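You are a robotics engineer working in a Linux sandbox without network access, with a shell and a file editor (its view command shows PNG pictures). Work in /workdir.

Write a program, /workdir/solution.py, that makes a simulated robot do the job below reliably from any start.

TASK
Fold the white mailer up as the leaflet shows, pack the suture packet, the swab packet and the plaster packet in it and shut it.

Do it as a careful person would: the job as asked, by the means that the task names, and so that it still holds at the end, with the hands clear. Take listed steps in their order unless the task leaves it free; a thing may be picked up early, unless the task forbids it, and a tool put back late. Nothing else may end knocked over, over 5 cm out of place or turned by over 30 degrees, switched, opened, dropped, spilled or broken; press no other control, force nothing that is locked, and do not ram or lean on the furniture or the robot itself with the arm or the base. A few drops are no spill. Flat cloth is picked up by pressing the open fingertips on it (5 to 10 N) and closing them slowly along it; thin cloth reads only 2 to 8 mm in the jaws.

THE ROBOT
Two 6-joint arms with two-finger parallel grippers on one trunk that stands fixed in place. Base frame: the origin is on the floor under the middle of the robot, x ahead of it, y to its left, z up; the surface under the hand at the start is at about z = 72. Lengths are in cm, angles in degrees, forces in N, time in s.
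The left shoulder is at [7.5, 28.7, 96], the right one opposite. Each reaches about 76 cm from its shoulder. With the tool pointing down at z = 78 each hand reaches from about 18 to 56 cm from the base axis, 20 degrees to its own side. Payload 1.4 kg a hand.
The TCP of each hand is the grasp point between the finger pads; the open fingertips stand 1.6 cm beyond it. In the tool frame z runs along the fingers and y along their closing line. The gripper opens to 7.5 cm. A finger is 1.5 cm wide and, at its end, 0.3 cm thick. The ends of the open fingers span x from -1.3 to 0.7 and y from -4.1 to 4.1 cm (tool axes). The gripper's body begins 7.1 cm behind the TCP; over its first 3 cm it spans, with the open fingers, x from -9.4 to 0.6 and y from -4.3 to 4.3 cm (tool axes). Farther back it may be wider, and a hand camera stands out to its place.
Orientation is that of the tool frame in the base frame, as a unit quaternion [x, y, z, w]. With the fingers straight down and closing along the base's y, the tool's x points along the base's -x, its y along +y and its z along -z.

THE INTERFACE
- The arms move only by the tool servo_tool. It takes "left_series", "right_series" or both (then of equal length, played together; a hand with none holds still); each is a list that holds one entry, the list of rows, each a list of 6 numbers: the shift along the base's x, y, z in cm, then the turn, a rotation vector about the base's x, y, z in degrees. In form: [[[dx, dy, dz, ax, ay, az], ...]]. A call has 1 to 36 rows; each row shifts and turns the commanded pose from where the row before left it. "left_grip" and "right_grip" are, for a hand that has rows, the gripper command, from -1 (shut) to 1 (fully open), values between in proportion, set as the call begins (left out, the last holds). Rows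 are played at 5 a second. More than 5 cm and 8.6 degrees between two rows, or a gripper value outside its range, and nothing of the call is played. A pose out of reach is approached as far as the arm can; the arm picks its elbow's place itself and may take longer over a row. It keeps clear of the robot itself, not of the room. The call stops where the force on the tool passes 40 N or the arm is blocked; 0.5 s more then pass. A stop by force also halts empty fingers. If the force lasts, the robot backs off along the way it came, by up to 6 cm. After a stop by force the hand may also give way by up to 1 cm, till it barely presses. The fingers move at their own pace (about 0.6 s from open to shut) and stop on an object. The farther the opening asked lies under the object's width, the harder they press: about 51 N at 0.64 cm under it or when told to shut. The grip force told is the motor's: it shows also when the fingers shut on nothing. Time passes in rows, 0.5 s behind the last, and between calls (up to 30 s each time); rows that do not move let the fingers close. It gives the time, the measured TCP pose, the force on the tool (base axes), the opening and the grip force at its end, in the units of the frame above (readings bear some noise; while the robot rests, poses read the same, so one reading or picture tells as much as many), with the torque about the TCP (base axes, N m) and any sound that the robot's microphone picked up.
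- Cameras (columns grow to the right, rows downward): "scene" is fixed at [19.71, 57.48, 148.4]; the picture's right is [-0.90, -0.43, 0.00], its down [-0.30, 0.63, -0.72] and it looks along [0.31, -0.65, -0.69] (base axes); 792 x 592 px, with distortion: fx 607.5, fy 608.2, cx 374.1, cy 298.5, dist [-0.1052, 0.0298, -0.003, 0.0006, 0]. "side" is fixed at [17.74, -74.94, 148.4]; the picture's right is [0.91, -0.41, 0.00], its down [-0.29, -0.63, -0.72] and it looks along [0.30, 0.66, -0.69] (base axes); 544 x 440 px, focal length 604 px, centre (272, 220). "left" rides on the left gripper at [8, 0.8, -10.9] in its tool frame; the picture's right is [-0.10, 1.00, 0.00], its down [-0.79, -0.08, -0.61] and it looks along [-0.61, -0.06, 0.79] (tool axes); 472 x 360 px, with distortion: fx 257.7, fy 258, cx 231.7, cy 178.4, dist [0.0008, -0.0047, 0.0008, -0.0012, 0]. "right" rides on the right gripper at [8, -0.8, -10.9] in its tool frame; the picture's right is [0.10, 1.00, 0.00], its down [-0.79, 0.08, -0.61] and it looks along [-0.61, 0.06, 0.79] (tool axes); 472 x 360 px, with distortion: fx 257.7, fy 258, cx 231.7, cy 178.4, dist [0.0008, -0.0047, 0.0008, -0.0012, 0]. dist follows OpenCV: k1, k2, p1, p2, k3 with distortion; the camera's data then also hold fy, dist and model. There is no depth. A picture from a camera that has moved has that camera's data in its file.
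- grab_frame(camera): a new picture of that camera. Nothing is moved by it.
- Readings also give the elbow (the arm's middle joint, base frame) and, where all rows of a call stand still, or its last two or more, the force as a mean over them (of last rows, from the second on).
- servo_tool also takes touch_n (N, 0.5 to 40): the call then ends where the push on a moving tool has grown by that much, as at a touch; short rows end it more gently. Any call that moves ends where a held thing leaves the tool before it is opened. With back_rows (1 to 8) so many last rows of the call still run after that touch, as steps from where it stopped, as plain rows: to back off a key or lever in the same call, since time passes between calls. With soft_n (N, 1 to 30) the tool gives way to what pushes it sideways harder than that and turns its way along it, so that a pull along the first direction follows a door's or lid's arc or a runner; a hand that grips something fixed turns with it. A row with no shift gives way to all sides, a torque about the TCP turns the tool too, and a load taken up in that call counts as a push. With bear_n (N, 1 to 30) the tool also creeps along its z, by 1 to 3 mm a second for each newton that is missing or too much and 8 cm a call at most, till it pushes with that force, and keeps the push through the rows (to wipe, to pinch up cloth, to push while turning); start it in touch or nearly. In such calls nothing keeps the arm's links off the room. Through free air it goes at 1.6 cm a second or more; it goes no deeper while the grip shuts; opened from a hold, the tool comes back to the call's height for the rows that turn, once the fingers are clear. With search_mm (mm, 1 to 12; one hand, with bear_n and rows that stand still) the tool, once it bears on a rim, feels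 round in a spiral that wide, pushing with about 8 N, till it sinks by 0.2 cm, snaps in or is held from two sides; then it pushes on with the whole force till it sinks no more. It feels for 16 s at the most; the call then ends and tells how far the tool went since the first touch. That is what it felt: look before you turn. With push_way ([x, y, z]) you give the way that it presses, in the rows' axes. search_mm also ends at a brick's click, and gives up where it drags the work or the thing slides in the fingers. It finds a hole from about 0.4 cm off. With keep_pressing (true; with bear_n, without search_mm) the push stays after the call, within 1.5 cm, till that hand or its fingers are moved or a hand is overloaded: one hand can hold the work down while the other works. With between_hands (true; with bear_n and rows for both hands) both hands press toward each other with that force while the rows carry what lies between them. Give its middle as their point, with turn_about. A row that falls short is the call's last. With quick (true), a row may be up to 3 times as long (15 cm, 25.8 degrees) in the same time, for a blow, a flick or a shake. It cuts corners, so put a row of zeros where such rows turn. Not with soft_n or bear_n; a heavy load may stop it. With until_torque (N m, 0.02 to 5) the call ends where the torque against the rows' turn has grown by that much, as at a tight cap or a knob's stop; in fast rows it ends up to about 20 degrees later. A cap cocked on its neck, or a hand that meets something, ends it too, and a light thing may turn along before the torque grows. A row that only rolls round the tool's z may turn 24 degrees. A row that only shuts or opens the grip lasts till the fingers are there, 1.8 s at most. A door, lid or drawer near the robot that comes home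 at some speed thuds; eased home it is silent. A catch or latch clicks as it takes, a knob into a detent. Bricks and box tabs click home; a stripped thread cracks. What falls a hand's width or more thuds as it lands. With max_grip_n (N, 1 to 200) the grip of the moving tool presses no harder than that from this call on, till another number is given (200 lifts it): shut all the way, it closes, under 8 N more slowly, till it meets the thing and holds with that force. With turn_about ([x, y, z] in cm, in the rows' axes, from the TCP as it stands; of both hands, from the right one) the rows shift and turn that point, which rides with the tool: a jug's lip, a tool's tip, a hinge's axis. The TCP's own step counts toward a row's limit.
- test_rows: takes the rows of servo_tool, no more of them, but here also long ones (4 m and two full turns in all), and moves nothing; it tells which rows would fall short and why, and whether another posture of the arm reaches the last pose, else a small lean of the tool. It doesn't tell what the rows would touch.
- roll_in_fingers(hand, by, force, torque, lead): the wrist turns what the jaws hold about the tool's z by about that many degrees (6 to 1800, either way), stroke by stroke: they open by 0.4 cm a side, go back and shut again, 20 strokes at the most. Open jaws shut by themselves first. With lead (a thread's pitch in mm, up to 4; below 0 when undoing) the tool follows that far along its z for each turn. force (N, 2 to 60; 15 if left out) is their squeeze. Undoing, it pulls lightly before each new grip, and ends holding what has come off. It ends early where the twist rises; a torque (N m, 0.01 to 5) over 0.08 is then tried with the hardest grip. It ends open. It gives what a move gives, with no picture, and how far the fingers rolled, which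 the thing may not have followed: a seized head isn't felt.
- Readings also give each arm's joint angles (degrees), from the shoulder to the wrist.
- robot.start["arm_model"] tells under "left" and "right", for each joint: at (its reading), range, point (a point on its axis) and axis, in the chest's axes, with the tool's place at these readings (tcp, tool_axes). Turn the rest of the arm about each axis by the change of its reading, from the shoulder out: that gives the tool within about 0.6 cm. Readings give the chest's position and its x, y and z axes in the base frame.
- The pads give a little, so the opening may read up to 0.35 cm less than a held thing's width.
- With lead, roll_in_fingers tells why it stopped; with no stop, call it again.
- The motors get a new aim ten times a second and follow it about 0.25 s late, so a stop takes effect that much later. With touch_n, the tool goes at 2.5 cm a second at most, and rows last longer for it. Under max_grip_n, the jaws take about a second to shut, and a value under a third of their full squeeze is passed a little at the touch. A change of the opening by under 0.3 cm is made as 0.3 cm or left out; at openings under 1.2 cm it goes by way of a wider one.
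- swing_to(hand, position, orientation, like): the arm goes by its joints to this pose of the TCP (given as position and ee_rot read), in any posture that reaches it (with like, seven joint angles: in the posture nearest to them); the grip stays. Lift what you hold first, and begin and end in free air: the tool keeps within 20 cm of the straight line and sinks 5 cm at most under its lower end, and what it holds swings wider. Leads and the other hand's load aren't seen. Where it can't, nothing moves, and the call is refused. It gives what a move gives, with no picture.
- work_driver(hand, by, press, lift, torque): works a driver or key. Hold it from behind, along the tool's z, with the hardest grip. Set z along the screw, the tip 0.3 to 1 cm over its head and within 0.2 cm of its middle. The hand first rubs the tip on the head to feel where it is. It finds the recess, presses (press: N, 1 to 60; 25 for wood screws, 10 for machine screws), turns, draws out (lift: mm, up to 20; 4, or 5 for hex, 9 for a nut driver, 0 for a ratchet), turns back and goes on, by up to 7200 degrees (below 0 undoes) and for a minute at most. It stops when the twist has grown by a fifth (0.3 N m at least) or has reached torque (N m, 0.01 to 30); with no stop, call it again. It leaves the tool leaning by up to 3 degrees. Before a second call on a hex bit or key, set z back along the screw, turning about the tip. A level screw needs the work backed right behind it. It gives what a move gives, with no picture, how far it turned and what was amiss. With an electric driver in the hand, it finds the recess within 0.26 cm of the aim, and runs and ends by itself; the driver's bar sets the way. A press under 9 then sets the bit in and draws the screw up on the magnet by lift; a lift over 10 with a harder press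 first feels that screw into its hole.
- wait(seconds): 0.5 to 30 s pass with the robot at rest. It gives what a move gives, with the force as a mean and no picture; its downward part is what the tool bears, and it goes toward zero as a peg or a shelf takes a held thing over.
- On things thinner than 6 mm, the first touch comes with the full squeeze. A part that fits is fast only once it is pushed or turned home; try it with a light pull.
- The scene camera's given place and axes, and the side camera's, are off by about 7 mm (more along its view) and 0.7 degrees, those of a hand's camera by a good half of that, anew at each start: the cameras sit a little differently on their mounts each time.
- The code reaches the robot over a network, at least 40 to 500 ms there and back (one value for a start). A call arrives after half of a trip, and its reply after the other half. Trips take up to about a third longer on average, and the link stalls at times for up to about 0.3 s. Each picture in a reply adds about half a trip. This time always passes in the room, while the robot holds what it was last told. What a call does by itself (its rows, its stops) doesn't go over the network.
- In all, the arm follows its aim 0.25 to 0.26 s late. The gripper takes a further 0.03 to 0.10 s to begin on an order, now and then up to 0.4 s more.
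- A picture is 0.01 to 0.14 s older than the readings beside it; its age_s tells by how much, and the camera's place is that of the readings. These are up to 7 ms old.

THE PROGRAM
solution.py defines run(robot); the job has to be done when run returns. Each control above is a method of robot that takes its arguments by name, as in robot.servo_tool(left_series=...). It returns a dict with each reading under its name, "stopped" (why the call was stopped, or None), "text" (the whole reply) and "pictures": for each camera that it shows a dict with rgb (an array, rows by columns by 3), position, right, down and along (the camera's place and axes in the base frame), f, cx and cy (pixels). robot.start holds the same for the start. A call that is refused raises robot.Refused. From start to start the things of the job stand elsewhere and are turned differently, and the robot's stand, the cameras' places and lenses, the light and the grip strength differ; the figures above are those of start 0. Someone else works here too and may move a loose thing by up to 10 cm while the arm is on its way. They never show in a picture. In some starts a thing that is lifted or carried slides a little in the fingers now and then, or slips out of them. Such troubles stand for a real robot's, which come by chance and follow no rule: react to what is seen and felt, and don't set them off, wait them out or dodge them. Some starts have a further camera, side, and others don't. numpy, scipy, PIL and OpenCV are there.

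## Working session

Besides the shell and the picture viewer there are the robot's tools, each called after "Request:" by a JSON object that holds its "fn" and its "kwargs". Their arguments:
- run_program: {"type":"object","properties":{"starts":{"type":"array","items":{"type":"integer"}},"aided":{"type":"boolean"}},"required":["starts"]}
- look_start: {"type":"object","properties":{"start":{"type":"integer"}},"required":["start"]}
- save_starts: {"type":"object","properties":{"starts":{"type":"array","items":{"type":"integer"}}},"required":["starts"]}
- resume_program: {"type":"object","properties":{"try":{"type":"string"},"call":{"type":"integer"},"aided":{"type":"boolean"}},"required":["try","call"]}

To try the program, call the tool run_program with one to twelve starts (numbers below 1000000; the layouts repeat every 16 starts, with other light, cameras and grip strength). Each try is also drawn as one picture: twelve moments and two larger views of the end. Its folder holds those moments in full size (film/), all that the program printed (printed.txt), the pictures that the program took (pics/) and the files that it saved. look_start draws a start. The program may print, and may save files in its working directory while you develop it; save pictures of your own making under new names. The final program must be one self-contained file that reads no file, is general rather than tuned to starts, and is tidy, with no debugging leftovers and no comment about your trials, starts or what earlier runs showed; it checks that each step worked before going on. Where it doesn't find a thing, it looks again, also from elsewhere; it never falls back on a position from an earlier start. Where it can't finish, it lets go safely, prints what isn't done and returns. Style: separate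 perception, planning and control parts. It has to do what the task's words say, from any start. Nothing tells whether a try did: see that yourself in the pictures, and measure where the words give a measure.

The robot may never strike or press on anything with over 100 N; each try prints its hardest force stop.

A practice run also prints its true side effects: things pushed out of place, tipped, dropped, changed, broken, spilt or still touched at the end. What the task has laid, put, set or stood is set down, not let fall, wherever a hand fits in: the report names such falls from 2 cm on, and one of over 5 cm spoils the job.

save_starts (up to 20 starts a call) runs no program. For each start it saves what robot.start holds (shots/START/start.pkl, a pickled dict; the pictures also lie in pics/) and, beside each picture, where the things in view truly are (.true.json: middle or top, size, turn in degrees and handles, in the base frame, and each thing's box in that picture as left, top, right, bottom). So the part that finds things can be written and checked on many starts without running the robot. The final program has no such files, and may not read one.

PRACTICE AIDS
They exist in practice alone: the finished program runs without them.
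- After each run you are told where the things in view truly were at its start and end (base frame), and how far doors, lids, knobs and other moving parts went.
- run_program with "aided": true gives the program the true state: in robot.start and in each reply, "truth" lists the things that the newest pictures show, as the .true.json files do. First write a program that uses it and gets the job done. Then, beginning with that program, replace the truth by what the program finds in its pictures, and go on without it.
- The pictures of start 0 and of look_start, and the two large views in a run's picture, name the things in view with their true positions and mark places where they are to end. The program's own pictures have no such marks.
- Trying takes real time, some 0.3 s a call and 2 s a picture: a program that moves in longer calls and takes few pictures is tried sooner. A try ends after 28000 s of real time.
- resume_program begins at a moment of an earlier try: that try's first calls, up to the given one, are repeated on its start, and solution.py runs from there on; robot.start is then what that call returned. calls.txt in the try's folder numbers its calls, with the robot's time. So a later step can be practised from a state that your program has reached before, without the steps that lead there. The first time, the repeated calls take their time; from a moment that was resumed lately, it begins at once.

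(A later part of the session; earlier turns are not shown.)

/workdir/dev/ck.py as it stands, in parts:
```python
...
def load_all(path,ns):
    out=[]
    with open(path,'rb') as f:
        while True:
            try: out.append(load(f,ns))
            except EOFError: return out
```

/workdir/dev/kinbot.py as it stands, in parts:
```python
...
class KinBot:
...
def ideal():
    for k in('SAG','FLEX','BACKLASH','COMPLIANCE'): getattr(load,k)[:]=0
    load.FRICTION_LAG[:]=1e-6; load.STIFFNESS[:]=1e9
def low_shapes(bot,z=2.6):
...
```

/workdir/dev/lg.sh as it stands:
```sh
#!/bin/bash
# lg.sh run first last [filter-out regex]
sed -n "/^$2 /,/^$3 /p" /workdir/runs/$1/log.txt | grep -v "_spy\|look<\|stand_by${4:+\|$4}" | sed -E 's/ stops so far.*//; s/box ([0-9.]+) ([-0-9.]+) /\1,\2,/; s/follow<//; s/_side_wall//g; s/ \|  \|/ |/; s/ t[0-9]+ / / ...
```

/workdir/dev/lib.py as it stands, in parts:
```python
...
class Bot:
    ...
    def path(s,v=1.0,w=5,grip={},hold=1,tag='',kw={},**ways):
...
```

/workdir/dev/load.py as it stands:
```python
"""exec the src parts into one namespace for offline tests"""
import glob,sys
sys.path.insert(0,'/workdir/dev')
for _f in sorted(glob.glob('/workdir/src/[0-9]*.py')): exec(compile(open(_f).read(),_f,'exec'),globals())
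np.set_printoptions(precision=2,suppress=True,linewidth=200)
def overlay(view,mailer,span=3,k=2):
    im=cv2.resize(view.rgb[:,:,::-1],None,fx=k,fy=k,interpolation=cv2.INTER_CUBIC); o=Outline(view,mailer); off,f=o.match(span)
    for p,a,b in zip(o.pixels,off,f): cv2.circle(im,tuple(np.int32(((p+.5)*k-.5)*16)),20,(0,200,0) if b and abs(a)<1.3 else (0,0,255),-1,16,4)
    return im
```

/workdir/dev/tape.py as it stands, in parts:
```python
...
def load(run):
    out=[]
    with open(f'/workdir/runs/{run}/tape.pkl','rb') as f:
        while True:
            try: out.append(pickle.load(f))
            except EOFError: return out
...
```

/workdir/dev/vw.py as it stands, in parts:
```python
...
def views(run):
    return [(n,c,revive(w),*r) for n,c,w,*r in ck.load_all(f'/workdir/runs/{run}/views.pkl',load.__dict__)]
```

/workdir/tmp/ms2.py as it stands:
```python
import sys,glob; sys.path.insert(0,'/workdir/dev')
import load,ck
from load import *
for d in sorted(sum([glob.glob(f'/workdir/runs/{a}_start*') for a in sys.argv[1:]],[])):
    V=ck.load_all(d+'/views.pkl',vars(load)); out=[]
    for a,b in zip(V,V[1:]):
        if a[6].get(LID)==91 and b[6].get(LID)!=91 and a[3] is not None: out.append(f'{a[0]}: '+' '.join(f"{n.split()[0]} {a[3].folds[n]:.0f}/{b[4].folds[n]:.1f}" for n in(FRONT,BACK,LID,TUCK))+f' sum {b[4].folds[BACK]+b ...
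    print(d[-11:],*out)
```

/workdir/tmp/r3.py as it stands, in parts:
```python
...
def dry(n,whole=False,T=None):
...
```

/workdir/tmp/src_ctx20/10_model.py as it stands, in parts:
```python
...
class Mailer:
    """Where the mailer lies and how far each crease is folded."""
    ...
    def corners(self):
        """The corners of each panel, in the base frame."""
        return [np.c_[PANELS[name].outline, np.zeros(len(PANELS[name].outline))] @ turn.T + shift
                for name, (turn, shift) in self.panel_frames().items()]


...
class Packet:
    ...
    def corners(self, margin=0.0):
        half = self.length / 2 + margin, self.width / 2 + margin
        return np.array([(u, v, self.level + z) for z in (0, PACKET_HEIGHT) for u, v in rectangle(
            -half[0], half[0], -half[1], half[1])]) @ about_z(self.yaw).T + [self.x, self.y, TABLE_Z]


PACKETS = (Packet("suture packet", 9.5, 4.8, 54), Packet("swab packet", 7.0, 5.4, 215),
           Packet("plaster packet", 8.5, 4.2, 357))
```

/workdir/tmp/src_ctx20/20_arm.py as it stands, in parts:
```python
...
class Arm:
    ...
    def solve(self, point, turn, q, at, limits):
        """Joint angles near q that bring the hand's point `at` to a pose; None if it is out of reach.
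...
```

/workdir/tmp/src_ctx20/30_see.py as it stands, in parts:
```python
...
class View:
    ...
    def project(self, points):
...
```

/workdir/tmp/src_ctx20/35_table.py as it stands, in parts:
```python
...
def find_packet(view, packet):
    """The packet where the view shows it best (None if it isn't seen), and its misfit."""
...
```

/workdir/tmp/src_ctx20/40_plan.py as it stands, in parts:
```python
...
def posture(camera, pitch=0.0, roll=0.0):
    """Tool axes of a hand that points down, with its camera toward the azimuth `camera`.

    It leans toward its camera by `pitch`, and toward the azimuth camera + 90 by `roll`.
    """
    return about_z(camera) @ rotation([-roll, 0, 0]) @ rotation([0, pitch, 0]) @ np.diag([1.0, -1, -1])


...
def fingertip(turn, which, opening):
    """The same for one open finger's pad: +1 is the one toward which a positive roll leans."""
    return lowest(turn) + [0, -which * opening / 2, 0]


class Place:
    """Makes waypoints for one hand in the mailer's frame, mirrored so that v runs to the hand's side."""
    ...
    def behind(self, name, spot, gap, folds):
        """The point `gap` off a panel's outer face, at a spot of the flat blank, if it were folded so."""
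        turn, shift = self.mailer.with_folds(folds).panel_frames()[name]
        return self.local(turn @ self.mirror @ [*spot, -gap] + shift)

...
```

```bash
cd /workdir; W=220 dev/lg.sh 057_start102 54 92; ls runs/057_start102/pics | tr '\n' ' ' | cut -c1-3000
```

```text
54 SEEN 2v 0.4s 0.99/557 [46.1 -14.6 -62.7] 
54 BEARINGS off [1. -0.3 0.3] station [38.4 0. 0. ] ['scene', 'side'] sut 1.0 swa 1.5 pla 0.7
cal [-0. 0.6 -0.2 -3.7 -2. -0.9 0.2 0.2 0.3 0.1 -0. -0. -0.3 0.4 0.3 0.3 -0.7 0. ]
cal [-0.3 -0.3 0.4 -1.2 -1.3 1.5 -0. -0.2 -0.5 -0.6 0.1 0.1 0.3 -0.4 -0.1 -0.2 -0.8 -0.3]
54 MARK creasing an inner wall
54 MARK laying the mailer straight
54 MARK moving the suture packet aside
55 swing<look_from 46.1,-14.6,-63 | l [-24.9 4.6 9. ] F[-4 -1 1] op7.5
57 approach 46.1,-14.6,-63 | l [-24.9 6.2 4.2] F[0 0 0] op7.5
58 take_packet 46.1,-14.6,-63 | l [-24.6 6.8 1.1] F[3 2 -1] op7.5
59 grip<take_packet 46.1,-14.6,-63 | l [-24.4 7. 1.2] F[4 2 -1] op4.7 g11
60 take_packet 46.1,-14.6,-63 | l [-24.8 6.7 5.1] F[0 1 2] op4.7 g11
61 approach 46.1,-14.6,-63 | l [-40. 26.8 5.5] F[3 4 0] op4.7 g11
62 set_down 46.1,-14.6,-63 | l [-40. 26.6 1.3] F[0 -1 -2] op4.7 g11
63 grip<set_down 46.1,-14.6,-63 | l [-39.9 26.7 1.2] F[0 -1 -2] op7.5
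64 set_down 46.1,-14.6,-63 | l [-40.9 24.8 9.9] F[-3 -4 1] op7.5
65 swing<move_aside 46.1,-14.6,-63 | l [-49.7 7.4 24.1] F[-2 -3 -1] op7.5
65 MARK moving the swab packet aside
66 swing<look_from 46.1,-14.6,-63 | l [-26.4 22. 9. ] F[2 4 0] op7.5
68 approach 46.1,-14.6,-63 | l [-27.7 23.6 4.2] F[-1 0 -2] op7.5
69 take_packet 46.1,-14.6,-63 | l [-27.9 24.2 1.2] F[4 5 -1] op7.5
70 grip<take_packet 46.1,-14.6,-63 | l [-27.8 24.5 1.2] F[1 4 -2] op5.3 g11
71 take_packet 46.1,-14.6,-63 | l [-28.1 23.9 4.6] F[0 1 2] op5.3 g10
72 approach 46.1,-14.6,-63 | l [-29.9 30.9 5. ] F[1 3 0] op5.3 g10
73 set_down 46.1,-14.6,-63 | l [-29.7 31.2 1.6] F[-2 1 -1] op5.3 g10
74 grip<set_down 46.1,-14.6,-63 | l [-29.6 31.1 1.4] F[0 0 -1] op7.5
75 set_down 46.1,-14.6,-63 | l [-30.9 28.6 9.3] F[0 -1 2] op7.5
76 swing<move_aside 46.1,-14.6,-63 | l [-49.7 7.3 24.2] F[-2 -2 -1] op7.5
79 SEEN 2v 0.5s 0.99/557 d -0.03 -0.03 0.1 
79 MARK laying the mailer straight
80 swing<make_room_for 46.1,-14.6,-63 | l [-58.2 10.8 24.1] F[0 -4 -1] op7.5
81 swing<pinch_fold 46.1,-14.6,-63 | r [-8.4 5.5 8.2] F[-1 -4 -1] op7.5
82 approach 46.1,-14.6,-63 | r [-4.6 5.4 2.1] F[0 0 0] op7.5
83 pinch_fold 46.1,-14.6,-63 | r [-4.5 6. 0.5] F[-5 0 -29] op7.5
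84 pinch_fold 46.0,-14.5,-63 | r [-4.6 6. 0.5] F[1 3 -23] op7.0 g16
85 pinch_fold 46.0,-14.5,-63 | front=38 | r [-6.3 6.1 1.1] F[0 0 -2] op5.9 g6 STOP 13 force on the tool passed its limit at 40 N (the readings are from after the stop); the commanded pose is now the measured one
85 TROUBLE stopped in row 13 force on the tool passed its limit at 40 N (the readings are from after the stop); the commanded pose is now the measured one
86 back_off 46.1,-14.6,-62 | front=14 | r [-8.6 5.6 2.9] F[2 0 -2] op7.5
87 back_off 46.1,-14.7,-62 | r [-6.2 6.6 5.5] F[0 -1 2] op7.5
88 back_off 46.1,-14.7,-62 | r [-6.2 6.6 14.1] F[1 -1 2] op7.5
000_left.json 000_left.png 000_right.json 000_right.png 000_scene.json 000_scene.png 000_side.json 000_side.png 002_scene.json 002_scene.png 003_side.json 003_side.png 005_left.json 005_left.png 008_left.json 008_left.png 011_left.json 011_left.png 013_left.json 013_left.png 016_left.json 016_left.png 019_left.json 019_left.png 021_left.json 021_left.png 024_left.json 024_left.png 026_right.json 026_right.png 028_right.json 028_right.png 031_right.json 031_right.png 033_right.json 033_right.png 036_right.json 036_right.png 039_right.json 039_right.png 041_right.json 041_right.png 044_right.json 044_right.png 045_scene.json 045_scene.png 046_side.json 046_side.png 048_left.json 048_left.png 051_left.json 051_left.png 053_left.json 053_left.png 055_right.json 055_right.png 058_right.json 058_right.png 060_right.json 060_right.png 061_scene.json 061_scene.png 062_side.json 062_side.png 064_left.json 064_left.png 065_right.json 065_right.png 068_left.json 068_left.png 082_left.json 082_left.png 096_left.json 096_left.png 097_right.json 097_right.png 113_left.json 113_left.png 114_right.json 114_right.png 130_left.json 130_left.png 131_right.json 131_right.png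 156_left.json 156_left.png 157_right.json 157_right.png 169_left.json 169_left.png 170_right.json 170_right.png 183_left.json 183_left.png 195_right.json 195_right.png 211_left.json 211_left.png 214_left.json 214_left.png 215_right.json 215_right.png 231_left.json 231_left.png 241_left.json 241_left.png 245_left.json 245_left.png 246_right.json 246_right.png 256_left.json 256_left.png 257_right.json 257_right.png 268_left.json 268_left.png 276_left.json 276_left.png 279_left.json 279_left.png 280_right.json 280_right.png 291_right.json 291_right.png 299_right.json 299_right.png 302_left.json 302_left.png 303_right.json 303_right.png 318_left.json 318_left.png 319_right.json 319_right.png 338_right.json 338_right.png 366_left.json 366_left.png 367_right.json 367_right.png 382_left.json 382_left.png 383_right.json 383_right.png 413_left.json 413_left.png 414_right.json 414_right.png 417_left.json 417_left.png 429_left.json 429_left.png 432_left.json 432_left.png 433_right.json 433_right.png 435_left.json 435_left.png 445_left.json 445_left.png 446_right.json 446_right.png 448_left.json 448_left.png 451_left.json 451_left.png 452_right.json 452_right.png 454_left.json 454_left.png 461_left.json 461_left.png 462_right.json 462_right.png 464_left.json 464_left.png 467_left.json 467_left.png 468_right.json 468_right.png 477_left.json 477_left.png 478_right.json 478_right.png 480_left.json 480_left.png 483_left.json 483_left.png 484_right.json 484_right.png 491_left.json 491_left.png 492_right.json 492_right.png 494_left.json 494_left.png 497_left.json 497_left.png 498_right.json 498_right.png 506_left.json 506_left.png 507_right.json 507_right.png 509_left.json 509_left.png 512_left.json 512_left.png 513_right.json 513_right.png 520_left.json 520_left.png 521_right.json 521_right.png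 523_left.json 523
```

```bash
cd /workdir/tmp; cat > pk2.py <<'EOF'
import sys,glob; sys.path.insert(0,'/workdir/dev')
import load,ck
from load import *
d='/workdir/runs/'+sys.argv[1]; lo,hi=map(int,sys.argv[2:4]); name=sys.argv[4]
V=ck.load_all(d+'/views.pkl',vars(load)); pk=[p for p in PACKETS if name in p.name][0]; ims=[]
for n,cam,w,T,M,P,st,fn,ages in V:
    if lo<=n<=hi and fn not in('survey',):
        w.rgb=cv2.imdecode(w.rgb,1); w.hidden=np.unpackbits(w.hidden)[:w.rgb.shape[0]*w.rgb.shape[1]].reshape(w.rgb.shape[:2])
        f,mis=find_packet(w,pk); t=P.get(pk.name)
        print(n,cam,fn,None if f is None else np.round([f.x,f.y,f.yaw],1),round(float(mis),2),'truth',t and (np.round(t['centre'],1),t['yaw'],t['n']))
        im=w.rgb[...,::-1].copy()
        if f is not None: cv2.polylines(im,[np.int32(w.project(f.corners()[4:]))],True,(0,0,255),1)
        cv2.putText(im,str(n),(5,20),0,.6,(0,0,255),2); ims.append(cv2.resize(im,(472,360)))
ims=ims[:6]
while len(ims)%3: ims.append(np.zeros_like(ims[0]))
cv2.imwrite('m.png',np.vstack([np.hstack(ims[i:i+3]) for i in range(0,len(ims),3)]))
EOF
python3 pk2.py 057_start102 360 420 swab; python3 ms2.py 057 056
```

```text
056_start81 504: front 89/90.7 back 91/90.7 lid 91/87.9 tuck 88/80.3 sum 178.5
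056_start82 504: front 89/90.9 back 91/90.9 lid 91/89.4 tuck 88/82.5 sum 180.3
056_start83 563: front 89/91.1 back 91/90.7 lid 91/88.8 tuck 88/80.3 sum 179.5
056_start84 616: front 89/90.5 back 91/90.7 lid 91/87.9 tuck 88/78.2 sum 178.6
056_start85
056_start86 573: front 89/90.4 back 91/90.0 lid 91/88.6 tuck 88/50.1 sum 178.6
056_start87 504: front 89/90.7 back 91/90.8 lid 91/88.2 tuck 88/84.3 sum 179.0
056_start88 619: front 89/90.6 back 91/91.0 lid 91/89.0 tuck 88/90.0 sum 180.0
056_start89 479: front 89/90.6 back 91/90.7 lid 91/88.2 tuck 88/87.0 sum 178.9
056_start90 486: front 89/90.7 back 91/90.8 lid 91/88.4 tuck 88/90.0 sum 179.2
056_start92 539: front 89/91.0 back 91/90.7 lid 91/88.6 tuck 88/90.9 sum 179.3
056_start94
57_start100 568: front 89/90.4 back 91/90.7 lid 91/88.1 tuck 88/81.4 sum 178.8
57_start101
57_start102
57_start103 491: front 89/90.9 back 91/90.9 lid 91/88.0 tuck 88/90.0 sum 178.9
57_start104 517: front 89/90.5 back 91/90.6 lid 91/87.6 tuck 88/89.4 sum 178.2
57_start107 497: front 89/90.9 back 91/90.5 lid 91/88.6 tuck 88/89.2 sum 179.1
57_start108 507: front 89/90.8 back 91/90.7 lid 91/88.2 tuck 88/87.0 sum 178.8
57_start109 505: front 89/90.3 back 91/90.5 lid 91/86.8 tuck 88/80.3 sum 177.2
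57_start110 712: front 89/90.5 back 91/91.0 lid 91/87.9 tuck 88/87.0 sum 178.9
57_start111 516: front 89/90.7 back 91/90.1 lid 92/85.1 tuck 88/84.9 sum 175.2
057_start96 513: front 89/91.4 back 91/90.3 lid 91/88.4 tuck 88/83.0 sum 178.7
057_start97 517: front 89/90.5 back 91/90.6 lid 91/88.1 tuck 88/85.3 sum 178.8Traceback (most recent call last):
  File "/workdir/tmp/pk2.py", line 9, in <module>
    f,mis=find_packet(w,pk); t=P.get(pk.name)
          ~~~~~~~~~~~^^^^^^
  File "/workdir/src/35_table.py", line 125, in find_packet
    matches.append(match_packet(view, packet, np.array([x, y, top])))
                   ~~~~~~~~~~~~^^^^^^^^^^^^^^^^^^^^^^^^^^^^^^^^^^^^^
  File "/workdir/src/35_table.py", line 90, in match_packet
    seen = view.shows(pixels) & (sampled(view.hidden, pixels, 0) == 0)
           ~~~~~~~~~~^^^^^^^^
  File "/workdir/src/30_see.py", line 47, in shows
    return ((pixels >= margin) & (pixels < np.array(self.grey.shape[::-1]) - 1 - margin)).all(-1)
                                                    ^^^^^^^^^^^^^^^
AttributeError: 'NoneType' object has no attribute 'shape'
```

View /workdir/tmp/m.png

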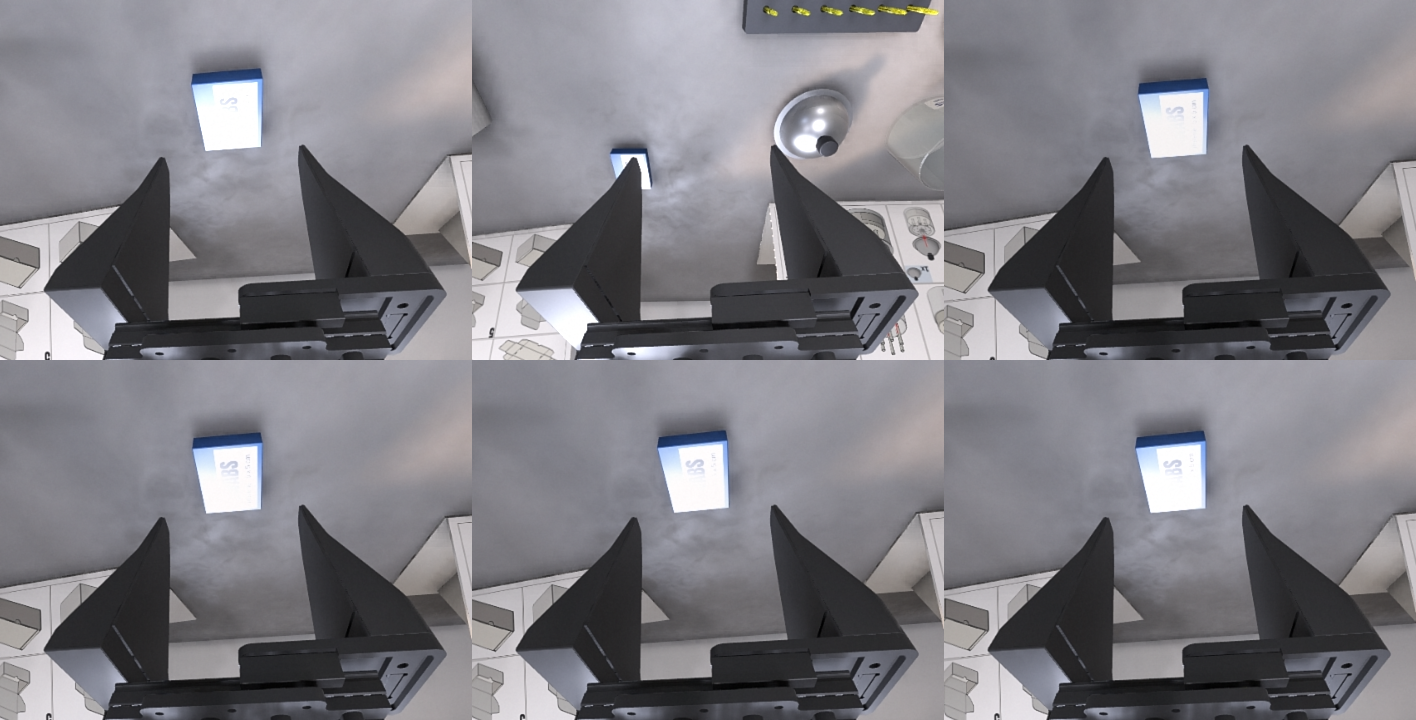

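```bash
cd /workdir/tmp; sed -i 's/w.rgb=cv2.imdecode(w.rgb,1);/w.rgb=cv2.imdecode(w.rgb,1); w.grey=np.float32(w.rgb.mean(2));/' pk2.py; python3 pk2.py 057_start102 360 420 swab
```

```text
366 1 look_from [60.3 26.   2. ] 0.68 truth (array([58.8, 26.3, 72.8]), -178.0, 366)
378 1 look_inside None 0.72 truth (array([58.8, 26.3, 72.8]), -178.0, 378)
384 1 look_from [60.1 26.1  0. ] 0.13 truth (array([58.8, 26.3, 72.8]), -178.0, 384)
396 1 look_inside None 0.72 truth (array([66.1, 21.6, 72.8]), 180.0, 396)
402 1 look_from [67.5 21.3  1. ] 0.37 truth (array([66.1, 21.6, 72.8]), 180.0, 402)
412 1 look_inside None 0.72 truth (array([66. , 21.6, 72.8]), -180.0, 412)
```

View /workdir/tmp/m.png

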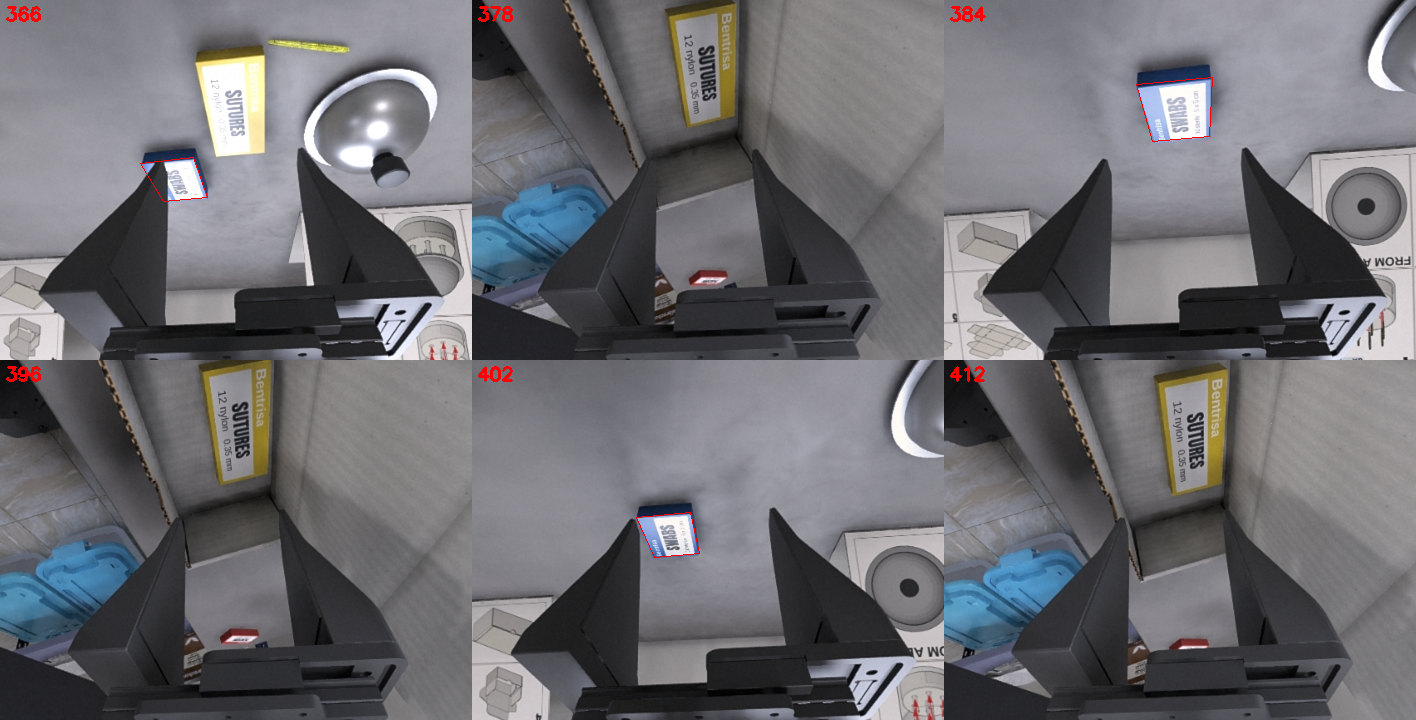

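```bash
cd /workdir/tmp; cat > hk.py <<'EOF'
import sys,glob,re; sys.path.insert(0,'/workdir/dev')
import load,ck
from load import *
d='/workdir/runs/'+sys.argv[1]; last=None
for n in sorted(int(re.findall(r'ck_(\d+)',f)[0]) for f in glob.glob(d+'/ck_*.pkl')):
    job,truth,_,_=ck.load(open(f'{d}/ck_{n}.pkl','rb'),vars(load),None)
    s=' | '.join(f"{k} {np.round(t['centre'],1)} {t['yaw']:.0f}" for k,t in truth.items() if 'mailer' not in k and re.search(sys.argv[2],k))
    if s!=last: print(n,s,[t['n'] for k,t in truth.items() if re.search(sys.argv[2],k)])
    last=s
print({k:(np.round(t['centre'],0).tolist(),t.get('size')) for k,t in truth.items() if 'mailer' not in k})
EOF
python3 hk.py 057_start102 'hank block|suture packet'; python3 hk.py 057_start107 'hank block|suture packet' | head -12; grep MARK ../runs/057_start107/log.txt | head -12
```

```text
0 suture packet [40.  10.7 72.8] 24 [0]
54 suture packet [40.  10.7 72.8] 24 | hank block [38.8 43.5 73.4] -90 [54, 51]
65 suture packet [50.4 33.3 72.8] 1 | hank block [38.8 43.5 73.4] -90 [65, 64]
382 suture packet [42.8  1.2 73.1] -92 | hank block [38.9 43.4 73.4] -87 [382, 372]
{'suture packet': ([43.0, 1.0, 73.0], [9.5, 4.8, 1.6]), 'swab packet': ([60.0, 22.0, 73.0], [7.0, 5.4, 1.6]), 'plaster packet': ([38.0, -48.0, 73.0], [8.5, 4.2, 1.6]), 'suture hank': ([39.0, 39.0, 76.0], [0.5, 0.5, 6.2]), 'hank block': ([39.0, 43.0, 73.0], [19.0, 4.5, 2.8]), 'domed lid': ([53.0, 45.0, 76.0], [11.0, 11.0, 7.0])}
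0 suture packet [49.  23.5 72.8] 33 [0]
54 suture packet [49.  23.5 72.8] 33 | hank block [43.8 43.5 73.4] -90 [54, 51]
66 suture packet [56.5 22.9 72.8] 33 | hank block [43.8 43.5 73.4] -90 [66, 61]
79 suture packet [57.2 26.8 72.8] 0 | hank block [43.8 43.5 73.4] -90 [79, 79]
377 suture packet [44.4  0.8 73.1] -88 | hank block [43.8 43.5 73.4] -90 [377, 367]
395 suture packet [44.4  0.7 73.1] -88 | hank block [43.8 43.5 73.4] -90 [395, 385]
431 suture packet [44.5  0.8 73.1] -89 | hank block [43.8 43.5 73.4] -90 [431, 402]
449 suture packet [44.6  0.7 73.1] -89 | hank block [43.8 43.5 73.4] -90 [449, 402]
497 suture packet [44.4  1.5 73.1] -88 | hank block [43.8 43.5 73.4] -90 [497, 402]
{'suture packet': ([44.0, 2.0, 73.0], [9.5, 4.8, 1.6]), 'swab packet': ([44.0, 1.0, 75.0], [7.0, 5.4, 1.6]), 'plaster packet': ([44.0, 1.0, 76.0], [8.5, 4.2, 1.6]), 'suture hank': ([44.0, 36.0, 76.0], [0.5, 0.5, 6.2]), 'hank block': ([44.0, 44.0, 73.0], [19.0, 4.5, 2.8]), 'domed lid': ([58.0, 45.0, 76.0], [11.0, 11.0, 7.0])}
0 MARK finding the blank
54 MARK creasing an inner wall
54 MARK laying the mailer straight
54 MARK moving the suture packet aside
66 MARK moving the suture packet aside
79 MARK moving the swab packet aside
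93 MARK laying the mailer straight
107 MARK laying the mailer straight
117 MARK laying the mailer straight
142 MARK laying the mailer straight
163 MARK creasing an inner wall
174 MARK raising the back wall
```

View /workdir/runs/057_start102/pics/000_side.png

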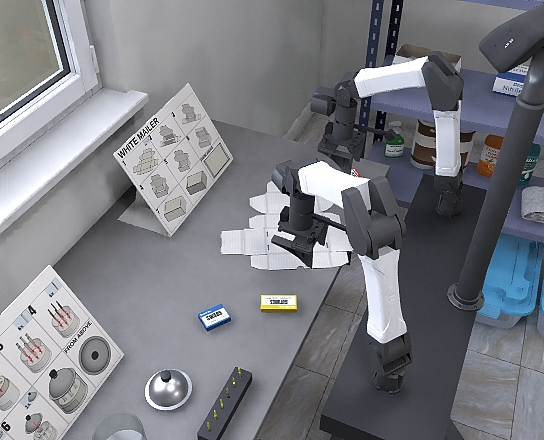

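```bash
cd /workdir/tmp; cat r3.py; cat ../dev/kinbot.py | head -70; ls ../runs/057_start102/film
```

```text
"kinematic dry run of the whole flow on the layouts; perception replaced by the truth"
import sys; sys.path.insert(0,'/workdir/dev')
from kinbot import *
from top import *
import load
ideal()
def dry(n,whole=False,T=None):
    T=T or truth(n); m=T['white mailer']; M=Mailer(*m['centre'][:2],wrapped(m['yaw']+90)); bot=KinBot(n); job=Job(bot); crew=job.crew
    W={p.name:replace(p,x=T[p.name]['centre'][0],y=T[p.name]['centre'][1],yaw=wrapped(T[p.name]['yaw'],180)) for p in PACKETS}; W0=dict(W); log=[]
    st=start(n); fixed=[View(st['pictures'][c]) for c in crew.fixed_cameras]
    for v in fixed: aim_roughly(v,M,3.2); fit_edges([v],M,(8,5,3,3),camera=(1,1))
    crew.look=lambda c:None
    def bearings():
        bot.label='cal'; crew.swing(*map(parked,SIDES))
        for side in SIDES: job.look_from(*calibration_looks(M,side),parked(side))
        job.mailer=M; job.look_over_table(); job.bare=bare_table(fixed,M); edge=[30.5,26.5,26.5,26,21,21,30.5,23,21,30.5,25,35.7,30,26,20.5,28.5][n%16]; job.bare&=MAP_X>edge+1; job.station=np.array([np.clip(edge+6.4,36,43),0,0])
    def over():
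        for side in SIDES: job.look_from(*table_looks(side))
        job.packets={k:W[k] for k in job.packets}
    def survey(*s): job.mailer=refolded(job.mailer.with_folds(job.stirred),{}); job.stirred={}
    job.get_bearings=bearings; job.look_over_table=over; job.survey=survey; job.check_hold=lambda *a:0
    load.find_packet=lambda v,p:(W[p.name],.1); load.shows_inside=lambda *a:True
    def wrap(name,after=None):
        f=getattr(job,name)
        def g(*a):
            bot.label=name; r=f(*a)
            if after: after(r,*a)
            return r
        setattr(job,name,g)
    def raked(r,side,p): W[p.name]=r; log.append('rake '+p.name[:3])
    def aside(r,name,_): W[name]=job.packets[name]; log.append(f'{name[:3]}->{W[name].x:.0f},{W[name].y:.0f}')
    wrap('rake',raked); wrap('move_aside',aside); wrap('drag',lambda r,s,sh:log.append(f'drag{s}')); wrap('pack'); wrap('slide',lambda r,w,a:log.append(f'slide{w[0].side}>{a.yaw:.0f}')); wrap('pinch_fold',lambda r,p,now:log.append(f'pin{p.side},{p.crease[1]},{p.camera},{p.pitch[1]}') if p.crease[0]<0 and now<5 else 0)
    wrap('reach_for',lambda r,name:log.append(f'p{r[1]}'))
    for k in 'crease_inner_wall raise_front_wall raise_back_wall fold_ears lock_side_wall fold_wing fold_tuck_flap lower_lid press_lid_home'.split(): wrap(k)
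    ch=job.crew.grip
    def grip(side,op,*a,**k): bot.hold[SIDE_NAME[side]]=.3; return ch(side,op,*a,**k)
    crew.grip=grip; bot.hold=dict(left=.3,right=.3)
    try:
        if whole: job.do()
        else:
            bearings(); job.stand_by(*SIDES); job.achieve('lay',job.is_in_place,job.put_in_place,tries=12); job.station[0]=max(41,job.station[0]); job.mailer=Mailer(job.station[0],0,0,{k:0 if k in(LID,TUCK) or 'wing' in k else 90 for k in CREASES})
            for k in list(job.packets): job.pack(k)
    except (Trouble,GiveUp) as e: log.append(f'FAIL {e}')
    # clearance of the standing box while fetching packets
    B={k:v for k,v in zip(PANELS,job.mailer.corners()) if k in('lid','left lid wing','right lid wing','tuck flap')}; near=(9,)
    if not whole:
      for _,l,q,g in bot.trace[::2]:
        if l in('pack','reach_for') and _>n_drag(bot):
            for h in q: near=min(near,geo.nearest({k:v for k,v in geo.arm_parts(geo.KIN[h],h,q[h],g[h]).items() if k!='upper'},B,3)[:3],key=lambda x:x[0])
    print(n,f't{bot.t:.0f} x{job.station[0]:.0f}',*log,{k:float(v) for k,v in bot.guard.items() if v<2},'box',np.round(near[0],1),near[1:],flush=True)
    im=from_above(fixed[0],fixed[0].rgb)[0][...,::-1].copy(); im[job.bare]=im[job.bare]*[.7,1,.7]; nd=needed_room(M,np.array([36,0,0])); im[nd]=im[nd]*[.8,.8,1]
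    im[cells_under([p.corners() for p in W.values()])]=255,0,0
    return cv2.resize(im[:19:-1,::-1],None,fx=1.5,fy=1.5)
def n_drag(bot): return max([t[0] for t in bot.trace if t[1]=='slide']+[0])+3
if __name__=='__main__':
    ims=[dry(int(n),'w' in sys.argv) for n in sys.argv[1:] if n!='w']
    while len(ims)%4: ims.append(ims[0]*0)
    cv2.imwrite(f'/workdir/tmp/m{int(sys.argv[1])//8}.png',np.vstack([np.hstack(ims[i:i+4]) for i in range(0,len(ims),4)]))
"""Kinematic stand-in: no physics, checks reach and guard distances, records the hands' hulls."""
import pickle
from load import *
import load,geo
class KinBot:
    class Refused(Exception): pass
    def __init__(s,n=10,check=True):
        s.st=pickle.load(open(f'/workdir/shots/{n}/start.pkl','rb')); s.arm={h:Arm(s.st,g) for h,g in(('left',1),('right',-1))}
        s.q={h:np.array(s.st[h+'_joint angles'])[JOINTS] for h in s.arm}; s.cmd={h:a.pose(s.q[h]) for h,a in s.arm.items()}; s.g=dict(left=7.5,right=7.5); s.hold=dict(left=0,right=0)
        s.t=0; s.n=0; s.check=check; s.trace=[]; s.guard={}; s.label=''; s.start=dict(s.st,**s.reply())
    def reply(s,**more):
        r=dict(stopped=None,t=s.t,**more)
        for h,a in s.arm.items():
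            p,R=a.pose(s.q[h]); r.update({h+'_position':p,h+'_ee_rot':Rotation.from_matrix(R).as_quat(),h+'_joint angles':np.insert(s.q[h],2,0),h+'_opening':max(s.g[h],s.hold[h]),h+'_wrist_force':np.zeros(3),h+'_grasp_force':10})
        return r
    def servo_tool(s,max_grip_n=None,**a):
        s.n+=1; H=[h for h in s.arm if h+'_series' in a]; n=len(a[H[0]+'_series'][0]); more={}; s.t+=n/5+.8
        for h in H:
            if h+'_grip' in a: s.g[h]=(a[h+'_grip']+1)*3.75
        for i in range(n):
            for h in H:
                r=np.array(a[h+'_series'][0][i]); s.cmd[h]=s.cmd[h][0]+r[:3],rotation(r[3:])@s.cmd[h][1]
                q=s.arm[h].solve(*s.cmd[h],s.q[h],np.zeros(3),s.arm[h].limits+[[-2],[2]])
                if q is None: more['out of reach']=1
                else: s.q[h]=q
            s.trace.append((s.n,s.label,dict(s.q),{h:max(s.g[h],s.hold[h]) for h in s.g}))
            if s.check and (i%3==0 or i==n-1):
                A={h:geo.arm_parts(geo.KIN[h],h,s.q[h],s.g[h]) for h in s.q}
                for w in [geo.nearest(A['left'],A['right'],3)]+[geo.nearest({h[0]+k:v for k,v in A[h].items() if k!='upper'},{'beam':geo.BEAM},3) for h in H]:
                    if w[1]: k=(s.label,w[1],w[2]); s.guard[k]=min(s.guard.get(k,9),round(w[0],1))
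        return s.reply(**more)
    def wait(s,seconds): s.t+=seconds; return s.reply()
def ideal():
    for k in('SAG','FLEX','BACKLASH','COMPLIANCE'): getattr(load,k)[:]=0
    load.FRICTION_LAG[:]=1e-6; load.STIFFNESS[:]=1e9
def low_shapes(bot,z=2.6):
    "xy hulls of the parts of the hands under z"
    out=[]
    for n,label,q,g in bot.trace:
        for h in q:
            p,R=bot.arm[h].pose(q[h])
            if p[2]>72+14: continue
            for k,v in geo.arm_parts(geo.KIN[h],h,q[h],g[h]).items():
                d=v[:,2]-72-z
                if d.min()<0:
                    a,b=v[d<0],v[d>=0]; pts=[a]
                    if len(b): t=((72+z-a[:,2])[:,None]/(b[None,:,2]-a[:,None,2]))[...,None]; pts.append((a[:,None]+t*(b[None]-a[:,None])).reshape(-1,3))
                    out.append((label,np.vstack(pts)))
    return out
00_0s.png
01_35s.png
02_72s.png
03_126s.png
04_180s.png
05_256s.png
06_364s.png
07_507s.png
08_662s.png
09_819s.png
10_961s.png
11_1060s.png
```

```bash
cd /workdir/tmp; cat > z1.py <<'EOF'
"how far out (|y|) do the arms' parts come below given heights, per step"
import sys,inspect; sys.path.insert(0,'/workdir/dev')
import r3,kinbot
from kinbot import *
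bots=[]; _i=KinBot.__init__
def init(s,*a,**k): _i(s,*a,**k); s.check=False; bots.append(s)
KinBot.__init__=init
_s=KinBot.servo_tool
def st(s,**a):
    s.label='<'.join([f.function for f in inspect.stack(0)[1:9] if f.function not in('send','play','follow','approach','g','<lambda>','in_place','achieve','work')][:2]); return _s(s,**a)
KinBot.servo_tool=st
r3.dry(int(sys.argv[1]),True); bot=bots[0]
for z in (3.5,7.5,12):
    out={}
    for label,pts in low_shapes(bot,z):
        i=np.abs(pts[:,1]).argmax()
        if abs(pts[i,1])>abs(out.get(label,[0,0])[1]): out[label]=pts[i]
    print('below',z,*[f'\n   {k} x{v[0]:.0f} y{v[1]:.1f}' for k,v in sorted(out.items(),key=lambda kv:-abs(kv[1][1])) if abs(v[1])>26])
EOF
python3 z1.py 3; python3 - <<'EOF'
import cv2,numpy as np,glob
f=sorted(glob.glob('/workdir/runs/057_start102/film/*.png'))
ims=[cv2.imread(x) for x in f[4:10]]; print(ims[0].shape)
ims=[cv2.resize(i,(560,420)) for i in ims]
cv2.imwrite('/workdir/tmp/m.png',np.vstack([np.hstack(ims[:3]),np.hstack(ims[3:])]))
EOF
```

```text
3 t1902 x42 drag1 pin1,5.5,90,20 slide1>0 slide1>0 p13 p13 p13 FAIL shutting the lid {} box 9 ()
below 3.5 
   take_packet<carrying x40 y-44.6 
   grip<grip x43 y-42.1 
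   roll_side_wall<lock_side_wall x36 y32.9 
   lift_side_wall<raise_side_wall x37 y-31.3 
   push_along<push x48 y-26.6
below 7.5 
   take_packet<carrying x42 y-47.7 
   grip<grip x45 y-45.2 
   pack x43 y-41.2 
   roll_side_wall<lock_side_wall x44 y-38.1 
   lift_side_wall<raise_side_wall x44 y-37.4 
   unpin<holding x44 y-34.5 
   pin<pinned x42 y-34.5 
   swing<stand_by x42 y-34.5 
   swing<push_along x42 y-34.5 
   push_along<push x42 y-34.5 
   swing<pinch_fold x36 y-34.5 
   pinch_fold<raise_back_wall x36 y-34.5 
   pinch_fold<crease_inner_wall x35 y-26.1
below 12 
   take_packet<carrying x43 y-49.2 
   grip<grip x44 y-47.8 
   pack x44 y-44.0 
   roll_side_wall<lock_side_wall x35 y-43.5 
   swing<look_from x39 y-43.1 
   lift_side_wall<raise_side_wall x35 y-41.6 
   swing<put_in x43 y-41.2 
   push_along<push x50 y-36.0 
   swing<lift_side_wall x40 y-35.5 
   unpin<holding x44 y-34.5 
   pin<pinned x42 y-34.5 
   swing<stand_by x42 y-34.5 
   swing<push_along x42 y-34.5 
   swing<pinch_fold x36 y-34.5 
   pinch_fold<raise_back_wall x36 y-34.5 
   swing<roll_side_wall x35 y-33.8 
   swing<come_over_ears x42 y29.0 
   swing<pin x42 y29.0 
   pin<draw_walls_square x42 y29.0 
   let_go_of_ears<holding x42 y29.0 
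   swing<let_go_of_ears x39 y28.6 
   draw_front_wall<draw_walls_square x38 y28.4 
   let_go_of_side_wall<holding x40 y-26.4 
   put_in<pack x38 y-26.3 
   pinch_fold<crease_inner_wall x45 y-26.2 
   press_ridge<seat_side_wall x36 y-26.2
(400, 640, 3)
```

View /workdir/tmp/m.png

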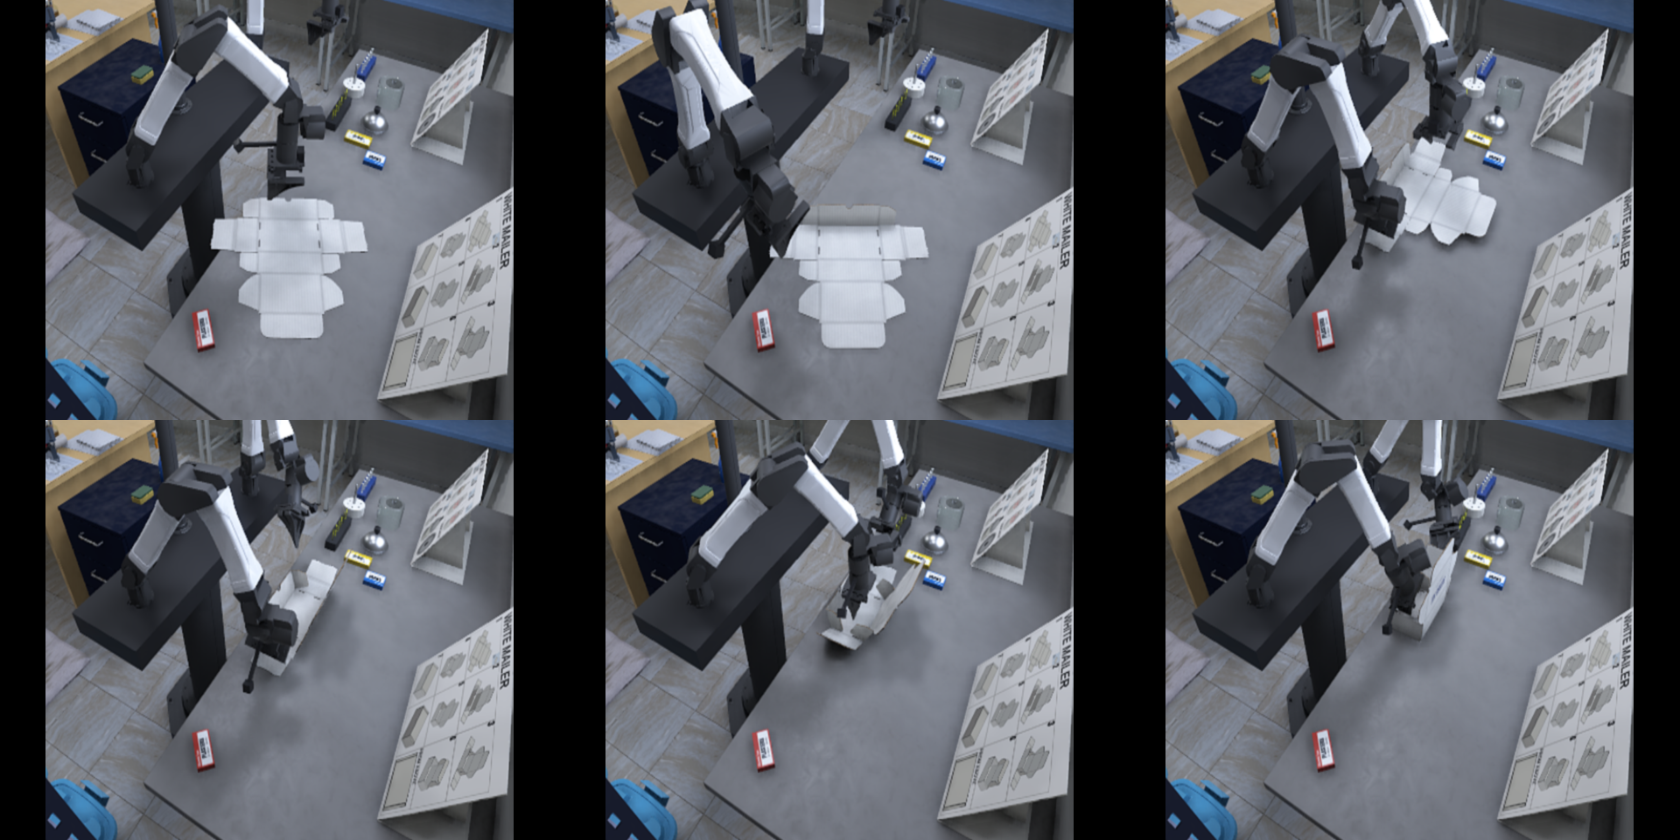

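```bash
cd /workdir/tmp; cat > z2.py <<'EOF'
import sys; sys.path.insert(0,'/workdir/dev')
from kinbot import *
ideal(); bot=KinBot(3,False); arm=bot.arm['left']; M=Mailer(42,0,0); at=Place(M,1)
def ext(goal,op,zs=(3.2,7.3)):
    q=arm.solve(goal.point,goal.turn,arm.home,goal.at,arm.limits)
    if q is None: return None
    bot.trace=[(0,'',{'left':q},{'left':op})]
    out=[]
    for z in zs:
        P=np.vstack([p for _,p in low_shapes(bot,z)]+[np.zeros((1,3))]); i=P[:,1].argmax(); out.append(f'{P[i,1]:.1f}(x{P[i,0]:.0f})')
    return out
for lean in (58,50,45,40,35):
    t=posture(180,28,-lean)
    print('roll',lean,*[(v,z,*ext(at((-1.5,v,z),t),0)) for v,z in((24.5,3.3),(22,3.3),(18.5,1.4),(18,2.4))])
for bent in (16,25):
  for lean in (55,48,42,35):
    t=posture(180,28,-lean); o=[]
    for lever,gap in((8.5,1.5),(7.7,1.5),(5.2,1.2),(4.5,0),(2.5,0)):
        p=at.behind('left inner wall',(-1.5,16.3+lever),gap,{'left inner wall':bent if gap else 35}); p[2]=max(p[2],.7)
        o.append((lever,ext(at(p,t,at=fingertip(t,-1,3.2)),3.2)[1]))
    print('lift',bent,lean,*o)
EOF
python3 z2.py; grep -h "approach<lift_side\|approach<roll_side" ../runs/057_start10[0-4]/log.txt | head -3; for r in 96 97 102 107 111; do W=140 ../dev/lg.sh 057_start$r 0 9999 | grep -A3 "swing<lift\|swing<roll" | grep -v "^--" | tail -12 | head -0; done;  W=140 ../dev/lg.sh 057_start102 319 345
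```

```text
roll 58 (24.5, 3.3, '25.2(x40)', '38.0(x44)') (22, 3.3, '22.7(x40)', '35.5(x44)') (18.5, 1.4, '29.5(x38)', '33.4(x37)') (18, 2.4, '27.4(x35)', '31.5(x44)')
roll 50 (24.5, 3.3, '25.0(x40)', '35.9(x40)') (22, 3.3, '22.5(x40)', '33.4(x40)') (18.5, 1.4, '27.3(x35)', '31.4(x44)') (18, 2.4, '20.8(x38)', '30.5(x43)')
roll 45 (24.5, 3.3, '24.9(x40)', '34.6(x38)') (22, 3.3, '22.4(x40)', '32.1(x38)') (18.5, 1.4, '23.0(x37)', '30.5(x43)') (18, 2.4, '20.2(x39)', '29.0(x40)')
roll 40 (24.5, 3.3, '24.9(x40)', '33.5(x35)') (22, 3.3, '22.4(x40)', '31.0(x35)') (18.5, 1.4, '22.1(x38)', '29.1(x40)') (18, 2.4, '19.8(x39)', '27.7(x38)')
roll 35 (24.5, 3.3, '24.8(x40)', '32.5(x35)') (22, 3.3, '22.3(x40)', '30.0(x35)') (18.5, 1.4, '21.4(x38)', '27.9(x38)') (18, 2.4, '19.5(x39)', '26.7(x36)')
lift 16 55 (8.5, '37.5(x44)') (7.7, '36.8(x44)') (5.2, '34.3(x44)') (4.5, '31.5(x41)') (2.5, '31.0(x44)')
lift 16 48 (8.5, '36.1(x42)') (7.7, '35.5(x43)') (5.2, '33.0(x43)') (4.5, '29.3(x38)') (2.5, '28.9(x41)')
lift 16 42 (8.5, '34.3(x40)') (7.7, '33.7(x40)') (5.2, '31.2(x40)') (4.5, '27.9(x35)') (2.5, '27.3(x38)')
lift 16 35 (8.5, '32.7(x37)') (7.7, '32.1(x37)') (5.2, '29.6(x37)') (4.5, '26.6(x36)') (2.5, '25.8(x36)')
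lift 25 55 (8.5, '36.6(x43)') (7.7, '36.4(x44)') (5.2, '34.2(x44)') (4.5, '31.5(x41)') (2.5, '31.0(x44)')
lift 25 48 (8.5, '34.3(x39)') (7.7, '34.0(x40)') (5.2, '32.5(x42)') (4.5, '29.3(x38)') (2.5, '28.9(x41)')
lift 25 42 (8.5, '32.9(x36)') (7.7, '32.5(x37)') (5.2, '30.8(x39)') (4.5, '27.9(x35)') (2.5, '27.3(x38)')
lift 25 35 (8.5, '31.5(x36)') (7.7, '31.0(x36)') (5.2, '29.2(x37)') (4.5, '26.6(x36)') (2.5, '25.8(x36)')
319 SEEN 2v 0.6s 0.85/650 d 0.10 0.05 -0.6 
319 MARK locking a side wall
319 MARK raising a side wall
320 swing<pin 41.6,0.4,-1 | r [-1.1 3. 12.6] F[0 -1 -1] op0.0
321 approach 41.6,0.4,-1 | r [-1. 3.6 1.8] F[0 -1 -2] op0.0
322 pin 41.6,0.4,-1 | r [-0.9 3.6 0.7] F[3 -3 -24] op0.0
323 swing<lift 41.6,0.4,-1 | l [-0.9 24.5 7.7] F[0 0 -2] op3.3
324 approach 41.6,0.4,-1 | l [-0.8 25.3 2.5] F[2 1 -4] op3.3
325 lift 41.6,0.4,-1 | Lout=3 Ltop=3 Lin=26 | l [-1.8 18.3 1.2] F[0 -1 -2] op3.3
326 lift 41.6,0.4,-1 | Lout=11 Ltop=6 Lin=31 | l [-1.6 18. 3. ] F[-2 -1 0] op0.2 g7
327 lift 41.6,0.4,-1 | Lfe=87 Lout=69 Ltop=3 Lin=21 | l [-1.6 11.9 8.9] F[3 -4 0] op0.3 g8
328 lift 41.6,0.4,-1 | Lfe=80 Lout=32 | l [-1.7 17.5 6.5] F[-1 0 -2] op4.0
329 lift 41.6,0.4,-1 | l [-1.1 21.2 11. ] F[1 1 2] op4.0
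331 unpin 41.6,0.4,-1 | r [-0.6 3.4 12.9] F[0 1 2] op0.0
334 SEEN 2v 1.2s 0.87/792 d 0.07 0.09 -0.7 
335 swing<pin 41.6,0.4,-1 | r [-1.1 2.9 12.6] F[-1 0 -2] op0.0
336 approach 41.6,0.4,-1 | r [-1.1 3.5 1.8] F[0 0 -1] op0.0
337 pin 41.7,0.4,-1 | r [-1.2 3.4 0.7] F[1 -2 -21] op0.0
338 swing<roll 41.7,0.4,-1 | l [-1.4 24.6 11. ] F[0 0 -3] op0.0
339 approach 41.7,0.4,-1 | l [-1.1 24.6 3.4] F[2 0 -2] op0.0
340 roll 41.7,0.4,-1 | Lfe=84 Lout=47 | l [-1.7 15.5 6.8] F[-3 -2 4] op0.0
341 roll 41.7,0.4,-1 | Lfe=90 Lbe=90 Lout=90 Ltop=12 Lin=42 | l [-1.6 9.9 5.5] F[4 -10 -7] op3.2 g2
342 press_ridge 41.7,0.4,-1 | Ltop=43 Lin=78 | l [-1.4 9.7 3.8] F[2 -2 -14] op3.3 g7
343 press_ridge 41.7,0.4,-1 | Lout=88 Ltop=90 Lin=46 | l [-2. 9.7 3. ] F[1 -3 -27] op3.5 g15
344 press_ridge 41.7,0.4,-1 | Ltop=98 | l [-1.7 9.7 3.7] F[3 -4 -23] op2.8 g12
345 press_ridge 41.7,0.4,-1 | Lin=53 | l [-1.5 9.7 4. ] F[2 -4 -23] op2.4 g16
```

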